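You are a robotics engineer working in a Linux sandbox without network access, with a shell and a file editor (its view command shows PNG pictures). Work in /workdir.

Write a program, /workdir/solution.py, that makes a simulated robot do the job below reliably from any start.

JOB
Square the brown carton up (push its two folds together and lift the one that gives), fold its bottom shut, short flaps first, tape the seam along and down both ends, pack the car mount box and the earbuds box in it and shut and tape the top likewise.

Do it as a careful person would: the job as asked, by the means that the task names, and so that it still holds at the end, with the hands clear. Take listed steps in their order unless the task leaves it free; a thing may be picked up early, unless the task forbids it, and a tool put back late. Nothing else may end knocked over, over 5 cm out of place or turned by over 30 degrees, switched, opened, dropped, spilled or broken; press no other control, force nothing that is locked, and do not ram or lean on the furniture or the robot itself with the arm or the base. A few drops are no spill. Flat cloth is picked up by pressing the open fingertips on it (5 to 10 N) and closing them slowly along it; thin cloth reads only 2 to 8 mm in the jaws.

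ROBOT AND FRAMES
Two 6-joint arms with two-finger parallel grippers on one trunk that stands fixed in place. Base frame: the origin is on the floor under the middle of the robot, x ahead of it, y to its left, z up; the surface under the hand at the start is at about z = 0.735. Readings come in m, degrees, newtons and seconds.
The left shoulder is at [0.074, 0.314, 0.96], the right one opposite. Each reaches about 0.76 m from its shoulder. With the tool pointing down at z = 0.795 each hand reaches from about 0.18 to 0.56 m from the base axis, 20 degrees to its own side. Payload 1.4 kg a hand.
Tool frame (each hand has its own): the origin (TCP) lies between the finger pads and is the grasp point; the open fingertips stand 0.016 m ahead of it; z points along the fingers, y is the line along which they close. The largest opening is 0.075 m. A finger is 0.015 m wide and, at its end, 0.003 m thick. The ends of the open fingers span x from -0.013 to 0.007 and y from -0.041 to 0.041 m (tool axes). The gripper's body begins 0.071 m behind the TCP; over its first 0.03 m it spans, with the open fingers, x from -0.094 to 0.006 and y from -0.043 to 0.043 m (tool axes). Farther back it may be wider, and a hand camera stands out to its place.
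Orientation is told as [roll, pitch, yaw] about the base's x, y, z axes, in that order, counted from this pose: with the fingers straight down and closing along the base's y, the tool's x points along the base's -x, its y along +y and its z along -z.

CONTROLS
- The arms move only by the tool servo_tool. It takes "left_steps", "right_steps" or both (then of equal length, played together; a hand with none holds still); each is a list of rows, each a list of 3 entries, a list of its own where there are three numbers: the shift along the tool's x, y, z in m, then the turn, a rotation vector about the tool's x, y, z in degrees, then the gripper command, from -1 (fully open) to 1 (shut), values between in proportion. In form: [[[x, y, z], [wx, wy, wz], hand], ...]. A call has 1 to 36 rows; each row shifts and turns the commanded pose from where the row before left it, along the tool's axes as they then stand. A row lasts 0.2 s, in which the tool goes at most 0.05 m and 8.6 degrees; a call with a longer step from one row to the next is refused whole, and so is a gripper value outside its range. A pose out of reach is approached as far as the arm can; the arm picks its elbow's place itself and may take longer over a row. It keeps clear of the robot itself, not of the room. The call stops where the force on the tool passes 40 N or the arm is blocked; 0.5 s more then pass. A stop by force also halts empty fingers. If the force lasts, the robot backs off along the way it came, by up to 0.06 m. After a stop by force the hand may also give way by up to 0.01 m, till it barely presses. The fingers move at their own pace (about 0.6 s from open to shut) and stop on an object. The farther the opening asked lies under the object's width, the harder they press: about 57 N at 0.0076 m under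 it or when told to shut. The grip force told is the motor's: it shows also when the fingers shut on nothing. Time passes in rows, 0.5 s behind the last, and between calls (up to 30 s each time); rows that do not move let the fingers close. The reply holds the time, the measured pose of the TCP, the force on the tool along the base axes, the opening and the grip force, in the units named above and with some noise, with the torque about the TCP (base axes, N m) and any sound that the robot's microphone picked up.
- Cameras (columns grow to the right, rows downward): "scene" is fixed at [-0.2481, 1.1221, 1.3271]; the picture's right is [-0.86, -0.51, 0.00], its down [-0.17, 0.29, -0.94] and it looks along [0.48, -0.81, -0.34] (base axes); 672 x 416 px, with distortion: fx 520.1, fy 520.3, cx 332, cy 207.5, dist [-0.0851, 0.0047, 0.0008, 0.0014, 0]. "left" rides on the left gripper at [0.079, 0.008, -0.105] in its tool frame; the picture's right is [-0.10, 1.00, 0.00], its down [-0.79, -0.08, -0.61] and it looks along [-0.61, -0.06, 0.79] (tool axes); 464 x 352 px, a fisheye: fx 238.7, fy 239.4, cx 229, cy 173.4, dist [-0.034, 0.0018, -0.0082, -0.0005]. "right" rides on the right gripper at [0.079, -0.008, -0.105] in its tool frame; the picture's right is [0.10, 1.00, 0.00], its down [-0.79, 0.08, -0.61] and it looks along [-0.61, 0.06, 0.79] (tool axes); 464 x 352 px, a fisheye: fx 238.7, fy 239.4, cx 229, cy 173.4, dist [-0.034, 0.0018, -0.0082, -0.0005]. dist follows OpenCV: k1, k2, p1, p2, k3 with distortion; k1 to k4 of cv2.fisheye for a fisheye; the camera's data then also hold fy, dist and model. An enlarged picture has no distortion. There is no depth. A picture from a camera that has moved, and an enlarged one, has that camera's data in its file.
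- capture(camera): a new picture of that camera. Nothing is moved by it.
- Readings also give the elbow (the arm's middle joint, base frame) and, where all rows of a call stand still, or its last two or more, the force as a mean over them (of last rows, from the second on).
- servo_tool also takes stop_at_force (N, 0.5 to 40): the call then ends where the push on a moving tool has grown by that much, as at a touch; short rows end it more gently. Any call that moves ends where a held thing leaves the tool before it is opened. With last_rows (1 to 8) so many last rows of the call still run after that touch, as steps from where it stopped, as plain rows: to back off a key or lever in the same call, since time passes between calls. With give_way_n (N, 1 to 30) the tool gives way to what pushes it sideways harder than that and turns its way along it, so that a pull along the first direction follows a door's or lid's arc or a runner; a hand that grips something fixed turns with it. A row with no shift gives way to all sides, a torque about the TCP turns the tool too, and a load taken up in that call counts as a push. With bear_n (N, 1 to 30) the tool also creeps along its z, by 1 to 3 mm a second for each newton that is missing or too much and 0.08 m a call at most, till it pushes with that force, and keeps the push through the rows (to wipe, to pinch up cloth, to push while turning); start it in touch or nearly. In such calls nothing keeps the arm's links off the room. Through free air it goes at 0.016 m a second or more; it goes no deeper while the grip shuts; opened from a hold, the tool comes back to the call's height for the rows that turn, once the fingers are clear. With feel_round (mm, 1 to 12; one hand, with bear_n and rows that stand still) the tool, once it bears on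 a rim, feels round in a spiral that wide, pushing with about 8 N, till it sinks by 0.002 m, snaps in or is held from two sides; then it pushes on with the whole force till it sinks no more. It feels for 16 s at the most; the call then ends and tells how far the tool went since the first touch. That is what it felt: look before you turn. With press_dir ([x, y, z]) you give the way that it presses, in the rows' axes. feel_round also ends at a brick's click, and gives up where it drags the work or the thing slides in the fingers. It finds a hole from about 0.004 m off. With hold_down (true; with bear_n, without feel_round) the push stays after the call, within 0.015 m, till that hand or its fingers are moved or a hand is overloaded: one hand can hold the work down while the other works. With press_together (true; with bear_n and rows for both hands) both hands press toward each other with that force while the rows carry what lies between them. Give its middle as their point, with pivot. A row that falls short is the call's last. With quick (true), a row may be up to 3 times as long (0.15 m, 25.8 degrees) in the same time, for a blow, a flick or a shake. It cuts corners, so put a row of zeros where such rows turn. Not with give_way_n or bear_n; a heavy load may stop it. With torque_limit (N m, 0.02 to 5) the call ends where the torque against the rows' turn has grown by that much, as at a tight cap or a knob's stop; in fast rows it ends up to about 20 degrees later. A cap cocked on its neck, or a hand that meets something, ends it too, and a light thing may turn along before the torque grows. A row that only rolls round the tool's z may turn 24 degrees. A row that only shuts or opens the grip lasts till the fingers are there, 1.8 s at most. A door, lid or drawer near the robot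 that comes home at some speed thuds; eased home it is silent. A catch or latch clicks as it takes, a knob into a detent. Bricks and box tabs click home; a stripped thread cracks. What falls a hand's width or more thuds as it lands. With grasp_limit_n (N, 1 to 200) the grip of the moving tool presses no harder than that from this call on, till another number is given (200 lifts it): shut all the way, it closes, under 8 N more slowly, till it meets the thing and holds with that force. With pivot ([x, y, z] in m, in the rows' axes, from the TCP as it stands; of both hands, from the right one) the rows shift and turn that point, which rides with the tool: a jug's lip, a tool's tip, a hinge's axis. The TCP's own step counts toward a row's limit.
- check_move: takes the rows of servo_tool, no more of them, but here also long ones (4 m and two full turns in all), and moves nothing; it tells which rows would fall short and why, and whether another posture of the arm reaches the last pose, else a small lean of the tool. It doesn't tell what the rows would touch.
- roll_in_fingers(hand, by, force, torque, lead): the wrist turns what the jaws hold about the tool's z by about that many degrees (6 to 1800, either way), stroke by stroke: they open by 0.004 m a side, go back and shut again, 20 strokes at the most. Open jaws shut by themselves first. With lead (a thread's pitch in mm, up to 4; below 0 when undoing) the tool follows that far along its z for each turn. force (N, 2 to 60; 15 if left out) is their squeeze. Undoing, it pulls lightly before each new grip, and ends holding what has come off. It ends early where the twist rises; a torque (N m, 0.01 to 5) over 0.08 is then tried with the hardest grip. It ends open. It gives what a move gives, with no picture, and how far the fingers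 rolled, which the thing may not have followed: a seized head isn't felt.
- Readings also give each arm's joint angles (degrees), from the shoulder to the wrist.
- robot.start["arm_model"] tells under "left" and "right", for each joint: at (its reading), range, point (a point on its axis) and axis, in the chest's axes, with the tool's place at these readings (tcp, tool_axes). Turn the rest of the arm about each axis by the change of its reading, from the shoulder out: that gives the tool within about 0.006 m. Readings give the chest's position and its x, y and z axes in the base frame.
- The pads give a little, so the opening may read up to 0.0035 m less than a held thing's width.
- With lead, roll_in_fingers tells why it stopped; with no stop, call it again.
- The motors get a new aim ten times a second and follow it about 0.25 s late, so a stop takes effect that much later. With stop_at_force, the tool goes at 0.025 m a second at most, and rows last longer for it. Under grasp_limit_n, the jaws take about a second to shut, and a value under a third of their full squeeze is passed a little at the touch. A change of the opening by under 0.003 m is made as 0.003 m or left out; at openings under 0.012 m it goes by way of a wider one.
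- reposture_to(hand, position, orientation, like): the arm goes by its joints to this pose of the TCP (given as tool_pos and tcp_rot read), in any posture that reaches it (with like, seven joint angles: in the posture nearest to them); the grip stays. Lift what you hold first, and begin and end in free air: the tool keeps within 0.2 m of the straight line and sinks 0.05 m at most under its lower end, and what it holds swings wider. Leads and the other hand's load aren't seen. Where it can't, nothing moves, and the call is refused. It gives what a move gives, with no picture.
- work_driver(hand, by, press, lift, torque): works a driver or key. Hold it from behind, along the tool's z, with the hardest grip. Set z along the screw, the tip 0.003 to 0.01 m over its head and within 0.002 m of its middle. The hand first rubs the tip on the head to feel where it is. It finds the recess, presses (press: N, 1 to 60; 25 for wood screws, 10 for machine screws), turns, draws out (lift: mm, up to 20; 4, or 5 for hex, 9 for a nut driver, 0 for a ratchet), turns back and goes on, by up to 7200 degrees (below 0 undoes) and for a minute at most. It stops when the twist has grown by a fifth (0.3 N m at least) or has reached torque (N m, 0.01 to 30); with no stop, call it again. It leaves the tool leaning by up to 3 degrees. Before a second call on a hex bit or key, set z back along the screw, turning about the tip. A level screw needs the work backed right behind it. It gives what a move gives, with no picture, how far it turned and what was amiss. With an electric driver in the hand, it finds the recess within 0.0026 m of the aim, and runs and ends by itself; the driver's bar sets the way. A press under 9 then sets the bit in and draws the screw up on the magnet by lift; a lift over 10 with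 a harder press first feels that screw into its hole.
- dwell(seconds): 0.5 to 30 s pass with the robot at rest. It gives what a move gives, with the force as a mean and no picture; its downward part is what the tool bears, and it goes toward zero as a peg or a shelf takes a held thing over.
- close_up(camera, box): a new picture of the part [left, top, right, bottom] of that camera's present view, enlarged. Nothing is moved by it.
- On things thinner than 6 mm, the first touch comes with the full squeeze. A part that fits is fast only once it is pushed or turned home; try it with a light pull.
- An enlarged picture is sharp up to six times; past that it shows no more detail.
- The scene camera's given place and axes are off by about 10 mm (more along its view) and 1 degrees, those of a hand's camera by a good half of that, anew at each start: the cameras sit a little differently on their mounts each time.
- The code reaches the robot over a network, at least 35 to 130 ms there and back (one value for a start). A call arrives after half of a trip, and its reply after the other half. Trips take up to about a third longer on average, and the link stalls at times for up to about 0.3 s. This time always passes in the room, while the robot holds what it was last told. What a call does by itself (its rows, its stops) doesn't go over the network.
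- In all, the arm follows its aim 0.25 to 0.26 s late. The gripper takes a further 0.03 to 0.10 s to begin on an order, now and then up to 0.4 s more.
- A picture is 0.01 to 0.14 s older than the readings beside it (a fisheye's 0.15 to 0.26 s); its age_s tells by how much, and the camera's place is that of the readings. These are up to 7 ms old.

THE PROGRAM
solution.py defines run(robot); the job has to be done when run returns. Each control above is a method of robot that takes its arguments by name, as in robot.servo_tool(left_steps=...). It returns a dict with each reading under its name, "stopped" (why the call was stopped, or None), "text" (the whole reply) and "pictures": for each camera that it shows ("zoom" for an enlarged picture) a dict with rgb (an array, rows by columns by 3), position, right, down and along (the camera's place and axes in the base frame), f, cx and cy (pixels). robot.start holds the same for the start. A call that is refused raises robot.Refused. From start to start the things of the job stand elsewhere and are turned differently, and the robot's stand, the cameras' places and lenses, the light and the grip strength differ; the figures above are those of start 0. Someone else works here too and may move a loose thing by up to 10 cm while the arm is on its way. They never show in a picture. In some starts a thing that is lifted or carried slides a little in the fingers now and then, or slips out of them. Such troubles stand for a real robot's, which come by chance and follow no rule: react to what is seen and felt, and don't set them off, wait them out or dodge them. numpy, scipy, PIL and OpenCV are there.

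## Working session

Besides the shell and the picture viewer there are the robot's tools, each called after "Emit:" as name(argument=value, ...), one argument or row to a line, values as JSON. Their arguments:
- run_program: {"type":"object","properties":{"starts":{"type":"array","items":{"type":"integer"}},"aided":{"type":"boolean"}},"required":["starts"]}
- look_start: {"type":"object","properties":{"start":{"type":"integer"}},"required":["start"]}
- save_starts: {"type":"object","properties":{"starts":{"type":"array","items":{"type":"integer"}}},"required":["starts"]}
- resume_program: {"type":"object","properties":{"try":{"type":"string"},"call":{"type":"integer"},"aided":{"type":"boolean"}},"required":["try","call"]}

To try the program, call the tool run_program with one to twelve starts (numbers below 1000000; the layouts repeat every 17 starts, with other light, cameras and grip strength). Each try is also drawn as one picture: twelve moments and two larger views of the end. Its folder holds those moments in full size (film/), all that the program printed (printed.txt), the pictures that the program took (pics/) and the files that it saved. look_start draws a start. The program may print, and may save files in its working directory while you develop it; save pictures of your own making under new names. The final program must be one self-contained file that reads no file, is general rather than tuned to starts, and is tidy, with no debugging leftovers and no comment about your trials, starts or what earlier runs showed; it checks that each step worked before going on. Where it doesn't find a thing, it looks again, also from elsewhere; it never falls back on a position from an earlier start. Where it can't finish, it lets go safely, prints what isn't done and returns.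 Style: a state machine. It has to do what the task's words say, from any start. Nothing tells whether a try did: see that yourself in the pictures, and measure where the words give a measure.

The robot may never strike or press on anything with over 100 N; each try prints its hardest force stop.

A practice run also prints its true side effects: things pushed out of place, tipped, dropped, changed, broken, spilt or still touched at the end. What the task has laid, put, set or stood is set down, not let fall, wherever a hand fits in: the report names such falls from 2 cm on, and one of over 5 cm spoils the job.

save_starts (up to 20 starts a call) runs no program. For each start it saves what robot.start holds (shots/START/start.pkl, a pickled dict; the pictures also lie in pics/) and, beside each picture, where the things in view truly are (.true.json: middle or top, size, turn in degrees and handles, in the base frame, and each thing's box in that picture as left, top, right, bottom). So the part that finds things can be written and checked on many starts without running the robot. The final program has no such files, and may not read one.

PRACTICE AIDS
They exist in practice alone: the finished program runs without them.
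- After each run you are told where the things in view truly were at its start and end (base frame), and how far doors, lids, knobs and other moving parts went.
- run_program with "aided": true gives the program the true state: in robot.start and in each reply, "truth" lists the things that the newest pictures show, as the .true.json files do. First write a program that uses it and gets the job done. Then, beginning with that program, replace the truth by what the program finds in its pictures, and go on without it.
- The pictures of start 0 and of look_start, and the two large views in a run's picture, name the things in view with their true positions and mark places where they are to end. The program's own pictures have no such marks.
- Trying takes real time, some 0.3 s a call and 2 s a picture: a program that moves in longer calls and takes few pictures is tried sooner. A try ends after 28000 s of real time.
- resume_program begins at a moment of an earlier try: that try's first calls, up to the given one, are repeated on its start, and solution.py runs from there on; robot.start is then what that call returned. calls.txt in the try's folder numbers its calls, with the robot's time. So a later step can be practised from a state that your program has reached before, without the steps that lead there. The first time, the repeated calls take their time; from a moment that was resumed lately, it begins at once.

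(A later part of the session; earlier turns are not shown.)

```bash
cd /workdir && cat p/20_see.py p/30_eyes.py
```

```text
# ---------------------------------------------------------------- models of things

BOARD_TOP = .741
LENGTH, WIDTH, HEIGHT, FLAP, CARD = .22, .15, .101, .076, .0036

# A box's print is given from one long side to the middle, in cells of 4 mm, from dark (0) to light (9).
Box = namedtuple('Box', 'size weight colour print')
BOXES = {'car mount box': Box(vec(.105, .055, .048), 1.5, (.394, .364),
                              ('1110000000000111242123979', '1221000000000000243123747', '1441000165000000153113758',
                               '2431024587443010043113879', '1341048888886161032112646', '1441048888887671262112868')),
         'earbuds box': Box(vec(.075, .054, .032), .6, (.475, .16),
                            ('777777777777677999', '777777777777567888', '756763477777567888',
                             '756730067777557899', '756740012367667878', '756776666677557888'))}

# A thing is a list of blocks; `axes` holds a block's axes as columns, `half` its half sizes.
Block = namedtuple('Block', 'centre axes half colour')

# Shares of red and of blue in each colour, in light in which the board is grey.
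COLOURS = {'card': (.418, .243), 'red': (.592, .188), 'tape': (.505, .161),
           'board': (1 / 3, 1 / 3), 'table': (1 / 3, 1 / 3)}


def board_blocks(x, y, yaw):
    return [Block(vec(x, y, BOARD_TOP - .003), turn(UP * yaw), vec(.23, .49, .003), 'board')]


def carton_blocks(centre, axes, shear=90.0, near=(0, 0, 0, 0), far=(0, 0, 0, 0)):
    """Walls and flaps. The axes run along the long walls, from the far opening to the near one,
    and across; near and far are the flaps' folds at the two openings, a long flap first."""
    along, mouth, across = axes.T
    side = WIDTH * (along * cos(shear) + across * sin(shear))
    corners = [centre + along * LENGTH * a + side * b for a, b in ((-.5, -.5), (.5, -.5), (.5, .5), (-.5, .5))]
    openings = (mouth, near), (-mouth, far)
    blocks = [Block(centre + end * HEIGHT / 2, axes, vec(LENGTH / 2 + CARD, CARD / 2, WIDTH / 2 + CARD), 'card')
              for end, folds in openings if folds[0] == 90]     # shut flaps look like one lid
    for k in range(4):
        a, b = corners[k], corners[(k + 1) % 4]
        run, half = unit(b - a), norm(b - a) / 2
        out = cross(mouth, run)
        middle = (a + b + out * CARD) / 2
        high, low = (HEIGHT / 2 - .004 * (k % 2 and folds[0] < 90) for _, folds in openings)
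        blocks.append(Block(middle + mouth * (high - low) / 2, np.stack([run, mouth, out], 1),
                            vec(half, (high + low) / 2, CARD / 2), 'card'))
        for (end, folds), hinge in zip(openings, (high, low)):
            way = end * cos(folds[k]) - out * sin(folds[k])
            if folds[0] < 90:
                blocks.append(Block(middle + end * hinge + way * FLAP / 2, np.stack([run, way, cross(run, way)], 1),
                                    vec(half - .003, FLAP / 2, CARD / 2), 'card'))
    return blocks


def flat_blocks(x, y, yaw):
    return carton_blocks(vec(x, y, BOARD_TOP + .0062), turn(UP * yaw), 2.0)


def disc_blocks(centre, axes, radius, half, colour):
    size = vec(radius * .99, radius * .265, half)
    return [Block(centre, axes @ turn(UP * angle), size, colour) for angle in range(0, 180, 30)]


def gun_blocks(handle, axes):
    """The axes run from the handle to the nose, toward the roll, and up when the gun lies."""
    roll = handle + axes @ vec(.1205, .024, 0)
    return ([Block(handle, axes, half, 'red') for half in vec((.063, .0115, .011), (.063, .008, .0145))]
            + disc_blocks(roll, axes, .0525, .024, 'tape') + disc_blocks(roll + axes[:, 2] * .024, axes, .037, .001, 'red'))


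def stacked(blocks):
    return [np.array(part) for part in list(zip(*blocks))[:3]]


def first_hit(blocks, eye, rays):
    """For each ray the block that it meets first (-1: none), that block's face and the distance."""
    centres, axes, halves = stacked(blocks)
    start = np.einsum('bi,bij->bj', eye - centres, axes)
    ways = np.einsum('ni,bij->nbj', rays, axes) + 1e-12
    one, two = (-halves - start) / ways, (halves - start) / ways
    entries = np.minimum(one, two)
    entry = entries.max(2)
    entry[(entry > np.maximum(one, two).min(2)) | (entry < 0)] = np.inf
    rows, block = np.arange(len(rays)), entry.argmin(1)
    face, depth = entries[rows, block].argmax(1), entry[rows, block]
    return np.where(np.isfinite(depth), block, -1), axes[block, :, face], depth


def edge_points(blocks, spacing):
    """Points on the blocks' edges: the block, the place in its half sizes and the edge's axis."""
    owners, places, runs = [], [], []
    for index, block in enumerate(blocks):
        for axis in range(3):
            count = int(2 * block.half[axis] / (spacing * (2 if block.colour == 'board' else 1)))
            for signs in itertools.product((-1, 1), repeat=2) if count > 1 else ():
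                place = np.tile(np.insert(vec(*signs), axis, 0), (count, 1))
                place[:, axis] = (np.arange(count) + .5) / count * 2 - 1
                places.append(place)
                owners += [index] * count
                runs += [axis] * count
    return np.array(owners), np.concatenate(places), np.array(runs)


def placed(blocks, owners, places):
    centres, axes, halves = stacked(blocks)
    return centres[owners] + np.einsum('nij,nj->ni', axes[owners], places * halves[owners])


# ---------------------------------------------------------------- pictures

class View:
    """A fisheye picture and its camera: `eye`, `axes` (right, down, along) and the lens's `zoom`."""

    def __init__(self, picture):
        self.lens = picture
        self.eye, self.zoom = np.array(picture['position']), 1.0
        self.axes = frame(picture['along'], x=np.array(picture['right']))
        self.rgb = cv2.GaussianBlur(picture['rgb'].astype(np.float32), (0, 0), .7) + 4
        self.uncover()
        self.balance(np.ones(3))

    def uncover(self):
        rows, columns = np.indices(self.rgb.shape[:2])
        self.hidden = np.uint8(np.hypot(columns - self.lens['cx'], rows - self.lens['cy']) > self.lens['f'])

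    def balance(self, grey):
        rgb = self.rgb / (grey / grey.mean()).astype(np.float32)
        total = rgb.sum(2)
        self.features = np.dstack([rgb[..., 0] / total, rgb[..., 2] / total, np.log(total)])

    def project(self, points, pose=None):
        eye, axes, zoom = pose or (self.eye, self.axes, self.zoom)
        x, y, z = ((np.atleast_2d(points) - eye) @ axes).T
        radius = np.hypot(x, y) + 1e-12
        angle = np.minimum(np.arctan2(radius, z), 1.3)
        scale = zoom * angle * np.polyval([*self.lens['dist'][::-1], 1], angle ** 2) / radius
        return np.stack([self.lens['cx'] + self.lens['f'] * x * scale,
                         self.lens['cy'] + self.lens['fy'] * y * scale], 1)

    def hide(self, points, margin=4):
        """Marks the outline of a part of the robot as not to be trusted."""
        points = points[(points - self.eye) @ self.axes[:, 2] > .01]
        if len(points) > 2:
            hull = cv2.convexHull(self.project(points).round().astype(np.int32))
            cv2.fillConvexPoly(self.hidden, hull, 1)
            cv2.polylines(self.hidden, [hull], True, 1, 2 * margin)

    def sample(self, pixels):
        """The features at these pixels, and whether they can be trusted."""
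        x, y = np.float32(pixels[..., 0]), np.float32(pixels[..., 1])
        hidden = cv2.remap(self.hidden, x, y, cv2.INTER_NEAREST, borderValue=1)
        return cv2.remap(self.features, x, y, cv2.INTER_LINEAR, borderMode=cv2.BORDER_REPLICATE), hidden == 0

    def look_at(self, points):
        """As sample, for an array of rows of points in space."""
        flat = points.reshape(-1, 3)
        pixels = np.where(((flat - self.eye) @ self.axes[:, 2])[:, None] > 0, self.project(flat), -9)
        return self.sample(pixels.reshape(*points.shape[:2], 2))

    def edges(self, blocks, reach, spacing=.008, inner=True):
        """Looks up to `reach` pixels across each visible edge of the blocks for it in the picture."""
        owners, places, runs = edge_points(blocks, spacing)
        points = placed(blocks, owners, places)
        rays = points - self.eye
        depth = np.linalg.norm(rays, axis=1)
        aside = np.cross(rays, stacked(blocks)[1][owners, :, runs])
        aside *= (.8 * depth / self.lens['f'] / (np.linalg.norm(aside, axis=1) + 1e-9))[:, None]
        a, face_a, depth_a = first_hit(blocks, self.eye, rays - aside)
        b, face_b, depth_b = first_hit(blocks, self.eye, rays + aside)
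        names = np.array([block.colour for block in blocks] + ['table'])
        tints = np.array([COLOURS[name] for name in names])
        change = tints[b] - tints[a]
        contrast = np.linalg.norm(change, axis=1)
        rim = (names[a] == 'board') * 1.0 * (b < 0) - (names[b] == 'board') * 1.0 * (a < 0)
        crease = inner & (names[a] == 'card') & (names[b] == 'card') & (abs((face_a * face_b).sum(1)) < .8)
        own = ((a == owners) & (abs(depth_a - 1) < .03)) | ((b == owners) & (abs(depth_b - 1) < .03))
        front = np.minimum(depth_a, depth_b) > .97
        keep = own & front & ((contrast > .03) | (rim != 0) | crease) & (rays @ self.axes[:, 2] > .25 * depth)
        if not keep.any():
            return None
        weights = np.c_[change / (contrast ** 2 + 1e-9)[:, None], rim / .4 + crease / .5][keep]
        points, runs = points[keep], stacked(blocks)[1][owners, :, runs][keep]
        pixels = self.project(points)
        normals = (self.project(points + runs * 1e-3) - pixels) @ [[0, 1], [-1, 0]]
        normals *= np.sign(((self.project(points + aside[keep]) - pixels) * normals).sum(1))[:, None]
        normals /= np.linalg.norm(normals, axis=1)[:, None] + 1e-12
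        steps = np.arange(-reach - 2, reach + 3)
        features, trusted = self.sample(pixels[:, None] + normals[:, None] * steps[:, None])
        profile = np.einsum('nsk,nk->ns', features, weights)
        rise = profile[:, 3:] + profile[:, 2:-1] - profile[:, 1:-2] - profile[:, :-3]
        rise = np.where(crease[keep, None], abs(rise), rise) / 1.4
        rise *= trusted[:, 3:] & trusted[:, :-3]
        middle = steps[1:-2] + .5
        best = (np.minimum(rise, 1 + rise / 20) * (1 - .4 * (middle / (reach + 1)) ** 2))[:, 1:-1].argmax(1) + 1
        rows = np.arange(len(best))
        low, top, high = rise[rows, best - 1], rise[rows, best], rise[rows, best + 1]
        shift = middle[best] + np.clip((high - low) / (2 * np.maximum(2 * top - low - high, 1e-6)), -1, 1)
        seen = trusted[:, reach + 2]
        return Edges(owners[keep][seen], places[keep][seen], normals[seen],
                     (pixels + normals * shift[:, None])[seen], np.clip(top * 2.5 - .4, 0, 1)[seen], shift[seen])


Edges = namedtuple('Edges', 'owners places normals found strength shift')


def linear(function, x, units):
    """A function's value at x, and its slopes per unit of each number."""
    value = function(x)
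    return value, np.array([function(x + step) - value for step in np.diag(units / 100)]).T * 100


def fit(views, build, poses, guess, spread, reaches, start=None, extra=lambda x: [], **options):
    """The numbers x for which the blocks build(x), seen from poses(x), lie best on the views' edges.
    `spread` tells how far off each number of the guess may be; extra(x) are other misses, in their
    own spreads. Also gives the last edges found."""
    guess, spread = np.array(guess, float), np.array(spread, float)
    x = np.array(guess if start is None else start)
    for reach in reaches:
        blocks, found = build(x), []
        for view, pose in zip(views, poses(x)):
            view.eye, view.axes, view.zoom = pose
            found.append(view.edges(blocks, reach, **options))

        def misses(x):
            blocks = build(x)
            return np.concatenate([[]] + [
                ((view.project(placed(blocks, e.owners, e.places), pose) - e.found) * e.normals).sum(1)
                for view, pose, e in zip(views, poses(x), found) if e])

        def doubts(x):
            return np.r_[(x - guess) / spread, extra(x)]

        strength = np.concatenate([[]] + [e.strength for e in found if e])
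        (miss, slopes), (doubt, leanings) = linear(misses, x, spread), linear(doubts, x, spread)
        step = np.zeros(len(x))
        for scale in np.geomspace(max(reach / 1.5, .8), max(reach / 8, .6), 6):
            weight = strength / (1 + ((miss + slopes @ step) / scale) ** 2) ** 2 / max(reach, 3) ** 2
            step = -np.linalg.solve(slopes.T * weight @ slopes + leanings.T @ leanings,
                                    slopes.T * weight @ miss + leanings.T @ doubt)
        x += step * spread
    return x, found


def likeness(features, colours):
    """How near the features are to these colours; the strong red may be paled by a glint."""
    tint, wanted = features[..., :2] - 1 / 3, np.array(colours) - 1 / 3
    full = np.linalg.norm(wanted, axis=-1) + 1e-9
    share = np.clip((tint * wanted).sum(-1) / full ** 2, np.where(full > .27, .4, 1), 1)
    return np.exp(-((tint - share[..., None] * wanted) ** 2).sum(-1) / np.clip(.7 * full, .03, .045) ** 2)


def moved(points, places):
    """The points for each of the places (x, y, yaw) of the thing that they belong to."""
    x, y, z = points.T
    c, s = cos(places[:, 2:]), sin(places[:, 2:])
    return np.stack([places[:, :1] + c * x - s * y, places[:, 1:2] + s * x + c * y, z + 0 * c], -1)


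def grid(middle, spans, steps):
    axes = [m + np.arange(-span, span + step / 2, step) for m, span, step in zip(middle, spans, steps)]
    return np.stack(np.meshgrid(*axes), -1).reshape(-1, len(axes))


def coloured(views, blocks, places):
    """How well the pictures show the blocks' colours with the thing at each of these places."""
    owners, spots, _ = edge_points(blocks, max(block.half.max() for block in blocks) / 3)
    points, tints = placed(blocks, owners, spots * .85), np.array([COLOURS[block.colour] for block in blocks])
    bare = (tints[first_hit(blocks, UP * 9, points - UP * 9)[0]] == tints[owners]).all(1)
    chosen = np.nonzero(bare)[0][np.linspace(0, bare.sum() - 1, 70).astype(int)]
    points, colours, scores = points[chosen], tints[owners[chosen]], []
    for some in np.array_split(places, len(places) // 5000 + 1):
        seen = [view.look_at(moved(points, some)) for view in views]
        scores.append(sum(((likeness(features, colours) - .3) * trusted).mean(1) for features, trusted in seen))
    return np.concatenate(scores) / len(views) / .7


def find_print(view, box, places, origin=ZERO, plane=np.eye(3), axes=np.eye(3)):
    """The place (x, y, yaw), at or near one of those given, where the view shows a box's print best,
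    and how well. The box moves in the plane of the first two axes of `plane`; at place zero its foot
    is at `origin` and it has these axes."""
    light = np.float32([list(map(int, row)) for row in box.print + box.print[::-1]])
    cells = grid(UP * box.size[2], np.r_[light.shape[::-1], 1] * .002 - .002, [.004] * 3)
    around = np.float32(np.exp(-((cells[:, None] - cells) ** 2).sum(2) / 2 / .008 ** 2))
    around /= around.sum(0)

    def scores(places):
        features, trusted = view.look_at(origin + moved(cells @ axes.T @ plane, places) @ plane.T)

        def detail(values, grain):
            """Each cell against those around it, which glare and shade leave much the same."""
            values = (values - (values * trusted) @ around / (trusted @ around + 1e-6)) * trusted
            return values / np.sqrt(values ** 2 @ around + grain ** 2)

        seen, wanted = detail(features[..., 2], .045), detail(light.ravel(), .55)
        match = (seen * wanted).mean(1) / np.sqrt(np.maximum((seen ** 2).mean(1), .3) * (wanted ** 2).mean(1) + 1e-6)
        tint = (likeness(features, box.colour) * trusted).mean(1)
        return match * np.minimum(1, tint / .15) * np.minimum(1, trusted.mean(1) / .7)

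    rough, found = np.concatenate([scores(some) for some in np.array_split(places, len(places) // 500 + 1)]), []
    for _ in range(4):
        place = places[rough.argmax()]
        rough[(abs(places - place) < (.009, .009, 20)).all(1)] = -1
        for step in vec((.0015, .0015, 3), (.0005, .0005, 1)):
            near = grid(place, step * 2, step)
            score = scores(near)
            place = near[score.argmax()]
        found.append((place, score.max()))
    return max(found, key=lambda match: match[1])


def visible(views, points, blocks):
    """The features of the points, as often as a view shows them past the blocks."""
    seen = []
    for view in views:
        (features,), (trusted,) = view.look_at(points[None])
        seen.append(features[trusted & (first_hit(blocks, view.eye, points - view.eye)[2] > .99)])
    return np.concatenate(seen)


def support(found, slack=2.5):
    """The share of the edges in view that the pictures show where they should be, and the weight
    of that evidence."""
    shown = np.concatenate([[]] + [(e.strength > .3) & (abs(e.shift) < slack) for e in found if e])
    return shown.sum() / (len(shown) + 8), (shown - .4).sum()


# ---------------------------------------------------------------- the hand cameras

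FINGER = vec((-.008, 0, .016), (.006, 0, .016), (-.008, .003, .016), (.006, .003, .016), (-.014, 0, .011),
             (-.088, 0, -.057), (.006, 0, -.07), (.006, .031, -.058), (-.088, .029, -.057), (-.04, .017, -.012))
TIP_MARKS = vec((.0037, -.0398, .015), (.0037, .0398, .015))   # the open tips as the camera sees them
PALM = vec(*itertools.product((-.096, -.05, .008), (-.07, 0, .07), (-.058, -.1)))
BALL = vec(*(unit(v) for v in itertools.product((-1, 0, 1), repeat=3) if any(v)))


class Eyes:
    """Takes pictures with the hand cameras and learns from them how the arms truly stand."""

    def __init__(self, body):
        self.body = body
        self.told, self.mount, self.grey = {}, {}, {}
        for arm in body.arms:
            view, (p, R) = View(body.robot.start['pictures'][arm.name]), arm.read_pose
            self.told[arm] = self.mount[arm] = R.T @ (view.eye - p), R.T @ view.axes, 1.0
            self.grey[arm] = np.ones(3)

    def take(self, arm):
        view = View(self.body.note(self.body.robot.capture(camera=arm.name))['pictures'][arm.name])
        place, axes, _ = self.told[arm]
        tool = view.axes @ axes.T
        view.arm, view.joints = arm, {other: other.read_joints for other in self.body.arms}
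        view.joints[arm] = arm.told_joints(view.eye - tool @ place, tool)
        view.openings = {other: other.opening for other in self.body.arms}
        return self.place(view)

    def place(self, view):
        """Gives a view the camera's true pose and colours, and hides the robot in it."""
        view.eye, view.axes, view.zoom = self.camera(
            view, view.arm.offset, view.arm.shift, self.mount[view.arm])
        view.balance(self.grey[view.arm])
        view.uncover()
        view.hidden[262:] = 1
        for arm, q in view.joints.items():
            p, R, joints, _ = arm.chain(q + arm.offset)
            for side in (-1, 1):
                view.hide(p + ((FINGER + Y * view.openings[arm] / 2) * vec(1, side, 1)) @ R.T)
            view.hide(p + PALM @ R.T)
            if arm is not view.arm:
                view.hide(p + np.r_[BALL * .03 + vec(.087, 0, -.116), BALL * .04 + vec(-.044, 0, -.12)] @ R.T)
                for a, b in zip(joints, [*joints[1:], p + R @ vec(-.044, 0, -.1)]):
                    view.hide(np.r_[a + BALL * .055, b + BALL * .055])
        return view

    @staticmethod
    def camera(view, offset, shift, mount):
        p, R = view.arm.fk(view.joints[view.arm] + offset)
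        return p - view.arm.shift + shift + R @ mount[0], R @ mount[1], mount[2]

    def learn_grey(self, views):
        """The colour that the board has in each camera."""
        points = grid((.45, -.2, BOARD_TOP), (.13, .36, 0), (.02, .02, 1))[None]
        for arm in self.body.arms:
            self.grey[arm] = np.ones(3)
            seen = [self.place(view).look_at(points) for view in views if view.arm is arm]
            red, blue = np.concatenate([features[trusted][:, :2] for features, trusted in seen]).T
            plain = red - blue < np.percentile(red - blue, 20) + .04
            red, blue = np.median(red[plain]), np.median(blue[plain])
            self.grey[arm] = vec(red, 1 - red - blue, blue)

    def find_tips(self, views):
        """The pixels of the two open fingertips, which stay dark while the rest changes."""
        light, tips = np.median([view.rgb.sum(2) for view in views], 0), []
        for x, y in views[0].project(TIP_MARKS, self.told[views[0].arm]).round().astype(int):
            patch = cv2.resize(light[y - 32:y + 32, x - 32:x + 32], None, fx=4, fy=4)
            parts = ndimage.label(patch < (np.percentile(patch, 3) + np.median(patch)) / 2)[0]
            rows, columns = np.nonzero(parts == np.bincount(parts[-1], parts[-1] > 0).argmax())
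            top = rows < rows.min() + 24
            tips.append(vec(columns[top].mean(), rows[top].mean()) / 4 - .375 + (x - 32, y - 32))
        return np.array(tips)

    def calibrate(self, views):
        """Fits the arms' errors and the places of carton and board to views of those two.
        Gives the two places and the share of their edges that the poorest views show."""
        own = {arm: [view for view in views if view.arm is arm] for arm in self.body.arms}
        tips = {arm: self.find_tips(own[arm]) for arm in own}
        self.learn_grey(views)
        views = [self.place(view) for view in views]
        places = grid((.44, -.15, -50), (.2, .26, 85), (.02, .02, 10))
        flat = places[coloured(views, flat_blocks(0, 0, 0), places).argmax()]

        def errors(x):
            return {arm: (e[:6], e[6:9], (eye + axes @ e[9:12], axes @ turn(e[12:15]), .992 + e[15]))
                    for (arm, (eye, axes, _)), e in zip(self.told.items(), x[:32].reshape(2, 16))}

        def tip_misses(x):
            return np.ravel([own[arm][0].project(TIP_MARKS, mount) - tips[arm]
                             for arm, (_, _, mount) in errors(x).items()]) / .6

        def poses(x):
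            known = errors(x)
            return [self.camera(view, *known[view.arm]) for view in views]

        def build(x):
            return flat_blocks(*x[32:35]) + (board_blocks(*x[35:]) if len(x) > 35 else [])

        def adopt(x):
            for arm, (offset, shift, mount) in errors(x).items():
                arm.calibrate(offset, shift)
                self.mount[arm] = mount
            for view in views:
                self.place(view)

        spread = np.r_[[.5, .5, .5, 3, 3, 3, .012, .012, .012, .004, .004, .008, .6, .6, .6, .007] * 2,
                       .1, .1, 20]
        guess = np.r_[np.zeros(32), flat]
        x = fit(views, build, poses, guess, spread, (34, 26, 20, 14, 10, 6, 4),
                extra=tip_misses, inner=False)[0]
        adopt(x)
        board = self.find_board(views)
        x, found = fit(views, build, poses, np.r_[guess, board], np.r_[spread, .1, .1, 20], (10, 7, 5, 3, 3),
                       start=np.r_[x, board], extra=tip_misses, inner=False)
        adopt(x)
        quality = np.percentile([support([e])[0] for e in found], 20)
        return self.oriented(views, x[32:35]), x[35:], quality

    @staticmethod
    def find_board(views):
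        """The board is darker than the table all round its rim."""
        along = np.linspace(-.9, .9, 12)
        rim = np.concatenate([np.roll(np.c_[along, 0 * along + side], k, 1) for side in (-1, 1) for k in (0, 1)])
        places, score = grid((.46, -.2, 0), (.15, .22, 2), (.008, .008, 2)), 0
        for view in views:
            (inner, seen), (outer, seen_too) = (
                view.look_at(moved(np.c_[rim * (vec(.23, .49) + out), 0 * rim[:, 0] + BOARD_TOP], places))
                for out in (-.009, .009))
            plain = likeness(inner, COLOURS['board']) * likeness(outer, COLOURS['table']) * seen * seen_too
            score += (np.clip(outer[..., 2] - inner[..., 2], -.1, .25) * plain).sum(1)
        return places[score.argmax()]

    @staticmethod
    def oriented(views, flat):
        """The flat carton's place with the yaw that puts its short upper wall where the slots say."""
        lines = grid((-.035, 0, BOARD_TOP + .011), (.012, .115, 0), (.002, .01, 1))
        lines = lines[abs(lines[:, 1]) > .06]
        places, dark = np.array([flat, flat + vec(0, 0, 180)]), 0
        for view in views:
            features, trusted = view.look_at(moved(lines, places))
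            light, seen = features[..., 2].reshape(2, -1, 13), trusted.reshape(2, -1, 13).all(2)
            dark += ((np.median(light, 2) - light.min(2)) * seen).sum(1)
        x, y, yaw = places[dark.argmax()]
        return vec(x, y, wrap(yaw + 90) - 90)

    @staticmethod
    def locate_box(views, box, foot, guess, spans):
        """Finds an upright box with its foot at this height. Gives its place and how well it shows."""
        spots = grid((*guess[:2], foot + box.size[2]), (*spans[:2], 0), [.004] * 3)
        patch, best = grid(ZERO, (.02, .02, 0), [.01] * 3), (guess, 0)
        for view in views:
            features, trusted = view.look_at(patch[:, None] + spots)
            tint = (likeness(features, box.colour) * trusted).sum(0) / (trusted.sum(0) + 2)
            places = [(*spots[k, :2], yaw) for k in np.argsort(-tint)[:260] if tint[k] > .12 for yaw in range(0, 360, 12)]
            if places and best[1] < .8:
                best = max(best, find_print(view, box, np.array(places), UP * foot), key=lambda match: match[1])
        return best

    @staticmethod
    def locate(views, build, guess, spread, spans):
        """Finds the thing build(x, y, yaw, ...) up to `spans` from the guess.
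        Gives its numbers and the share of its edges that the views show."""
        guess, poses = np.array(guess, float), [(view.eye, view.axes, view.zoom) for view in views]
        places = grid(guess[:3], spans, (.01, .01, 10))
        score = coloured(views, build(0, 0, 0, *guess[3:]), places)
        results = [(0, 0, guess)]
        for _ in range(12):
            best = places[score.argmax()]
            near = max(1, .3 / min(norm(view.eye - block.centre) for view in views for block in build(*best, *guess[3:])))
            x, found = fit(views, lambda x: build(*x), lambda x: poses, np.r_[best, guess[3:]],
                           [.02, .02, 12, *spread], np.int32(vec(13, 9, 6, 4, 4) * near))
            if coloured(views, build(0, 0, 0, *x[3:]), x[None, :3])[0] > 0:
                results.append((*support(found, 2.5 * near), x))
                if results[-1][0] > .88:
                    break
            score[(abs(places - best) < (.025, .025, 25)).all(1)] = -9
        quality, _, x = max(results, key=lambda result: result[1])
        return x, quality
```

```bash
cd /workdir && cat src/r.py p/dev.py mk.sh tr.sh show.sh brief.sh st.sh split.sh src/sub.py
```

```text
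# ---- dev runner
import builtins as _b
def print(*a, **k):
    with open('log.txt', 'a') as f: _b.print(*a, **k, file=f)
CALLS = [0]
_note2 = Body.note
def _count(self, reply):
    CALLS[0] += 1
    return _note2(self, reply)
Body.note = _count
AIDED = [False]
SHOTS = []
_take = Eyes.take
def _dev_take(self, arm):
    v = _take(self, arm)
    SHOTS.append(dict(call=CALLS[0], lens={k: x for k, x in v.lens.items() if k != 'rgb'}, png=cv2.imencode('.png', v.lens['rgb'])[1], arm=arm.name,
                      joints={a.name: q for a, q in v.joints.items()}, openings={a.name: o for a, o in v.openings.items()}, truth=self.body.last.get('truth')))
    v.call = CALLS[0]
    return v
Eyes.take = _dev_take
def fmt(c): return '(%.3f %.3f yaw %.0f sh %.0f %s %s)' % (*c[:4], 'UP' if c.standing else 'ly', c.near)
def truth_line(b):
    if not AIDED[0]: return ''
    try: c, R, a, f = true_carton(b)
    except Exception: return 'no truth'
    return 'TRUE %s yaw %.0f top %s wall %.0f %s' % (c, atan2(R[1, 0], R[0, 0]), R[:, 1].round(2), a, f)
_match = Job.match
def _dev_match(self, stances, spans):
    t = _time.process_time(); q, c = _match(self, stances, spans)
    print('  see #%d q=%.2f' % (self.views[-1].call, q), fmt(c), '%.1fs' % (_time.process_time() - t), truth_line(self.body))
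    return q, c
Job.match = _dev_match
_spot = Job.spot
def _dev_spot(self, name, views, guess, spans):
    p = _spot(self, name, views, guess, spans); T = TRUTH.get(name) or next((t for k, t in TRUTH.items() if 'gun' in k and name == GUN), None)
    print('  spot #%d' % views[-1].call, name, p, T and (T.get('handles') and T['handles'][0] or T['centre'], T.get('yaw')))
    return p
Job.spot = _dev_spot
_fp = find_print
def find_print(view, box, places, origin=ZERO, *a):
    r = _fp(view, box, places, origin, *a)
    if a or origin[2] > .7435: print('  print #%d' % view.call, 'held' if a else 'in carton', r[0], '%.2f' % r[1])
    return r
def run(robot):
    s0 = robot.start; AIDED[0] = 'truth' in s0
    found = [s for s in STATES if abs(s['time'] - s0['time_s']) < 1.5 and np.allclose(s['left'], s0['left_tool_pos'], atol=.004)] if s0['time_s'] > 0 else []
    if found:
        S = found[-1]; job = Job.__new__(Job); job.body = Body(robot); job.eyes = Eyes.__new__(Eyes); job.eyes.body = job.body
        job.left, job.right = job.arms = job.body.arms; load_job(job, S['job']); job.body.note(s0); state = S['state']; CALLS[0] = S['call']; TRUTH.update(S.get('truth', {}))
        for k, v in globals().get('DEFAULTS', {}).items(): job.__dict__.setdefault(k, v)
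    else:
        assert s0['time_s'] == 0
        job, state = Job(robot), 'survey'; job.body.note(s0); CALLS[0] = 0
    b, saved, counts = job.body, [], {}
    def entered(name):
        saved.append(dict(time=b.time, left=b.last['left_tool_pos'] if 'left_tool_pos' in b.last else b.left.read_pose[0], call=CALLS[0], state=name, job=dump_job(job), truth=dict(TRUTH)))
        pickle.dump(saved, open('states.pkl', 'wb')); pickle.dump(SHOTS, open('shots.pkl', 'wb'))
        print('== %s t=%.0f call %d' % (name, b.time, CALLS[0]))
    class Enough(BaseException): pass
    def wrapped(name):
        f = getattr(job, name)
        def g():
            entered(name); counts[name] = counts.get(name, 0) + 1
            if (name, counts[name]) == STOP or isinstance(STOP, str) and name in STOP.split('+'): raise Enough
            try: return f()
            except Trouble as t:
                print('TROUBLE t=%.0f call %d' % (b.time, CALLS[0]), t)
                if HALT: raise Enough
                raise
        return g
    if 'experiment' in globals(): 
        try: experiment(job)
        finally: entered(state)
        return
    for name in STATE_NAMES: setattr(job, name, wrapped(name))
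    try: job.run(state); entered('end')
    except Enough: pass
    finally: pickle.dump(SHOTS, open('shots.pkl', 'wb'))
STATE_NAMES = [n for n in 'survey make_room place_flat square ease_creases tip_up fold_short_flaps fold_long_flaps turn_gun tape spin turn_over pack return_gun'.split() + globals().get('MORE_STATES', []) if hasattr(Job, n)]
import sys as _sys
_play = Body.play
def _dev_play(self, plans, **o):
    f = _sys._getframe(1)
    while f.f_code.co_name in ('move', 'fly', 'grip', 'reach', 'insist', 'play', '_dev_move'): f = f.f_back
    try: return _play(self, plans, **o)
    finally:
        with open('trace.txt', 'a') as out:
            for a, plan in plans.items():
                at = getattr(a, 'dev_at', TIP); p, R = a.pose(at); p1, R1 = a.fk(plan[-1][0])
                _b.print('#%d t=%.0f %s:%d %s n=%d' % (CALLS[0], self.time, f.f_code.co_name, f.f_lineno, a.name[0], len(plan)), 'p', p, 'rpy', to_rpy(R).round(), 'err', ((p - p1 - R1 @ at) * 1000).round(),
                         'rot', rotvec(R @ R1.T).round(), 'F', a.force.round(), 'o %.3f' % a.opening, 'L%d/%d' % (norm(a.command[0] - a.read_pose[0]) * 1000, norm(rotvec(a.command[1] @ a.read_pose[1].T))), file=out)
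Body.play = _dev_play
_move = Body.move
def _dev_move(self, routes, *a, **k):
    for arm, r in routes.items(): arm.dev_at = (r if isinstance(r, Goal) else r[-1]).at
    return _move(self, routes, *a, **k)
Body.move = _dev_move
_load_job = load_job
def load_job(job, D):
    _load_job(job, D)
    if job.board is not None: job.right.wall = job.board[1] - .6


# ---------------------------------------------------------------- DEV ONLY
import pickle, base64, time as _time
np.set_printoptions(precision=3, suppress=True, linewidth=220)
TRUTH = {}
angles = lambda R: to_rpy(R)
def to_rpy(R): return Rotation.from_matrix(R @ TOOL_DOWN).as_euler('xyz', degrees=True)
_note = Body.note
def _dev_note(self, reply):
    _note(self, reply); self.last = reply
    if 'truth' in reply:
        self.fresh = {t['name'].replace('brown carton ', ''): t for t in reply['truth'] or []}; TRUTH.update(self.fresh)
    if reply.get('heard'): print('HEARD', self.time, reply['heard'])
    if reply.get('stopped'): print('STOPPED', self.time, reply['stopped'])
    odd = [l for l in reply['text'].split('\n') if l and not l.startswith(('left_', 'right_', 'time_s', 'chest', 'heard', 'left joints allow', 'right joints allow', 'truth', 'stops so far', 'stopped'))]
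    if odd and 'pictures' not in reply or odd and not reply['pictures']: print('TEXT', self.time, odd)
    return reply
Body.note = _dev_note
_joints = Arm.joints
_warned = set()
def _dev_joints(self, goal):
    q, m = self.ik(goal.p - goal.R @ goal.at, goal.R)
    key = (self.name, *np.round(goal.p / .04))
    if m < 2 and key not in _warned: _warned.add(key); print('!! reach', self.name, goal.p, to_rpy(goal.R).round(), q.round(), round(m, 1))
    return _joints(self, goal)
Arm.joints = _dev_joints
def _plain(v):
    if isinstance(v, Arm): return ('@arm', v.name)
    if isinstance(v, (Carton, Held)): return ('@' + type(v).__name__, [_plain(x) for x in v])
    if isinstance(v, dict): return ('@dict', [(_plain(k), _plain(x)) for k, x in v.items()])
    if type(v) in (list, tuple): return type(v)(_plain(x) for x in v)
    return v
def _rich(v, job):
    if type(v) is tuple and len(v) == 2 and isinstance(v[0], str) and v[0][:1] == '@':
        if v[0] == '@arm': return getattr(job, v[1])
        if v[0] == '@dict': return {_rich(k, job): _rich(x, job) for k, x in v[1]}
        return globals()[v[0][1:]](*[_rich(x, job) for x in v[1]])
    if type(v) in (list, tuple): return type(v)(_rich(x, job) for x in v)
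    return v
def _parts(job): return dict(job=job, eyes=job.eyes, left=job.left, right=job.right)
def dump_job(job):
    skip = ('body', 'eyes', 'left', 'right', 'arms', 'views')
    return {n: _plain({k: v for k, v in o.__dict__.items() if k not in skip and not callable(v)}) for n, o in _parts(job).items()}
def load_job(job, D):
    for n, o in _parts(job).items(): o.__dict__.update(_rich(D[n], job))
def cap(b, c='scene'): return b.note(b.robot.capture(camera=c))['pictures'][c]
def pin_project(cam, P):
    P = np.atleast_2d(P) - cam['position']
    x, y, z = P @ cam['right'], P @ cam['down'], P @ cam['along']
    d = cam.get('dist'); fy = cam.get('fy', cam['f'])
    if d is None: a, b = x/z, y/z
    elif cam['model'] == 'fisheye':
        r = np.hypot(x, y) + 1e-12; t = np.arctan2(r, z); t2 = t*t
        k = t*(1+t2*(d[0]+t2*(d[1]+t2*(d[2]+t2*d[3]))))/r; a, b = x*k, y*k
    else:
        x, y = x/z, y/z; r2 = x*x+y*y; k = 1+r2*(d[0]+r2*(d[1]+r2*d[4]))
        a = x*k+2*d[2]*x*y+d[3]*(r2+2*x*x); b = y*k+d[2]*(r2+2*y*y)+2*d[3]*x*y
    return np.stack([cam['cx']+cam['f']*a, cam['cy']+fy*b], -1)
def zoom_at(b, cam, P, half=60):
    c = cap(b, cam); u, v = pin_project(c, P)[0]; H, W = c['rgb'].shape[:2]
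    u = np.clip(u, half, W-half); v = np.clip(v, half, H-half)
    return b.note(b.robot.close_up(camera=cam, box=[int(x) for x in (u-half, v-half, u+half, v+half)]))
def true_carton(b):
    """centre, axes (x left->right, y toward top, z front->back), wall angle, flaps"""
    if type(b.robot).__name__ == 'Mock':
        p, R = b.robot.body('carton'); a = b.robot.d.joint('right wall').qpos[0]
        return p + R @ vec(0.075*np.cos(a), 0, 0.075*np.sin(a)), R, np.degrees(a), {}
    if 'brown carton' not in b.fresh or sum('wall' in k or 'flap' in k for k in b.fresh) < 3: cap(b)
    T = b.fresh
    if 'brown carton' not in T: return None
    a = next((T[k]['now'] if k != 'back wall' else 180-T[k]['now'] for k in ('right wall','left wall','back wall') if k in T), 90)
    d = 0.0765*vec(cos(a), 0, sin(a))
    mid = {'front': -d, 'back': d, 'left': vec(-.112,0,0), 'right': vec(.112,0,0)}
    M, P = [mid['front']], [T['brown carton']['centre']]
    for w, c in mid.items():
        if w+' wall' in T: M.append(c); P.append(T[w+' wall']['centre'])
        for e, sg in (('top', 1), ('bottom', -1)):
            if f'{w} {e} flap' in T: M.append(c + vec(0, sg*(.051 if w in ('front','back') else .047), 0)); P.append(T[f'{w} {e} flap']['pivot'])
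    M, P = np.array(M), np.array(P)
    R = Rotation.align_vectors(P-P.mean(0), M-M.mean(0))[0].as_matrix()
    ab = lambda n: ''.join(w[0] for w in n.split()[:2]) if not n.startswith('back') else 'k'+n.split()[1][0]
    return P.mean(0) - R @ M.mean(0), R, a, {ab(n): round(t['now']) for n, t in sorted(T.items()) if 'flap' in n and abs(t['now']) > .9}
def st(b, tag=''):
    c, R, a, f = true_carton(b)
    print(tag, 't=%.0f' % b.time, 'c', c, 'x', R[:,0].round(2), 'top', R[:,1].round(2), 'wall %.0f' % a, f)
    return c, R, a
def show(b, tag, *arms):
    for a in arms or b.arms:
        p, R = a.pose(); p1, R1 = a.fk(a.q)
        print(tag, 't=%.1f' % b.time, a.name[0], 'tip', p, 'rpy', to_rpy(R).round(), 'err', ((p - p1 - R1 @ TIP)*1000).round(), 'F', a.force, 'o', a.opening, 'q', a.read_joints.round())
#!/bin/bash
# [HALT=0] [X=src/eN.py] mk.sh STOP [run prefix:call ...]   (STOP: state name, "name,2" or none)
cd /workdir; cat p/[0-9]*.py p/dev.py > solution.py
python3 - "$@" >> solution.py <<'P'
import sys,glob,pickle,base64,os,zlib
st=sys.argv[1]; print('STOP =',repr((st.split(',')[0],int(st.split(',')[1])) if ',' in st else st)); print('HALT =',os.environ.get('HALT','1'))
L=[]
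for a in sys.argv[2:]:
    r,c=a.split(':'); S=[s for f in glob.glob(f'/workdir/runs/{r}*/states.pkl') for s in pickle.load(open(f,'rb')) if s['call']==int(c)]
    assert S,a; L+=S[-1:]; print(a,S[-1]['state'],S[-1]['time'],file=sys.stderr)
print('import zlib; STATES = pickle.loads(zlib.decompress(base64.b64decode(%r)))'%base64.b64encode(zlib.compress(pickle.dumps(L))))
P
cat $X src/r.py >> solution.py; python3 -m py_compile solution.py
#!/bin/bash
# tr.sh RUN FROM TO : trace lines and log lines between calls
awk -v a=$2 -v b=$3 '{n=substr($1,2)+0} n>=a&&n<=b' runs/$1/trace.txt | sed 's/ rpy \[[^]]*\]//; s/\.\]/]/g; s/\. / /g; s/  */ /g; s/ t=[0-9]*//; s/\[ /[/g; s/ \]/]/g; s/0\././g' | cut -c1-130
awk -v a=$2 -v b=$3 '/see #/{n=substr($2,2)+0; if(n>=a&&n<=b)print}' runs/$1/log.txt | sed 's/ top \[[^]]*\]//; s/(0, 0, 0, 0)//; s/[0-9.]*s TRUE/T/' | cut -c1-140
#!/bin/bash
# show.sh RUNDIR [regex of trace states]
grep -v "  spot\|HEARD.*rip" runs/$1/log.txt | cut -c1-230
[ -n "$2" ] && grep -E " ($2):" runs/$1/trace.txt | sed 's/ rpy \[[^]]*\]//; s/\.\]/]/g; s/\. / /g; s/  */ /g' | cut -c1-150
true
#!/bin/bash
# brief.sh RUN : states and troubles of each start
for d in runs/$1_start*; do echo "## ${d#runs/}: $(grep -E '^== |^TROUBLE|^Not done|^STOPPED' $d/log.txt | sed -E 's/^== ([a-z_]*) t=[0-9]* call ([0-9]*)/\1:\2/; s/^TROUBLE t=[0-9]* call ([0-9]*) (.*)/[!\1 \2]/; s/fold_short_flaps/fs/; s/fold_long_flaps/fl/; s/ease_creases/ease/; s/place_flat/pf/;s/survey:0//;s/make_room:[0-9]*//; s/^Not done.*/GAVE UP/' | cut -c1-70 | tr '\n' ' ')"; done
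#!/bin/bash
# st.sh RUN : compact step log
grep -v "spot\|HEARD" runs/$1*/log.txt | sed -E 's/\(0, 0, 0, 0\)//; s/([[ -])0\./\1./g; s/\.([] ])/\1/g; s/  */ /g; s/\[ /[/g; s/ \]/]/g; s/ step //; s/TRUE //; s/ \{\}//; s/[0-9.]*s \[/T [/' | cut -c1-${2:-170}
#!/bin/bash
python3 -c "import sys; print(open('/workdir/src/split.py').read() % sys.argv[1])" "$1" > /workdir/src/split_now.py
def sub(f,a,b,n=1):
    f='/workdir/p/'+{'b':'00_base.py','a':'10_arm.py','s':'20_see.py','e':'30_eyes.py','c':'35_carton.py','j':'40_job.py'}.get(f,f)
    s=open(f).read(); assert s.count(a)==n or n==0 and a in s,(f,s.count(a),a); open(f,'w').write(s.replace(a,b))
def method(name,text,f='/workdir/p/40_job.py',before=None):
    """replace (or insert before another) a method"""
    import re
    s=open(f).read(); text=text.strip('\n')+'\n\n' if text.strip() else ''
    m=re.search(r'(    @\w+\n)?    def %s\(.*?\n\n(?=    def |    # ---|    @|\n|\Z)'%(before or name),s+'\n',re.S)
    assert m,name
    open(f,'w').write(s[:m.start()]+text+s[(m.start() if before else m.end()):])
```

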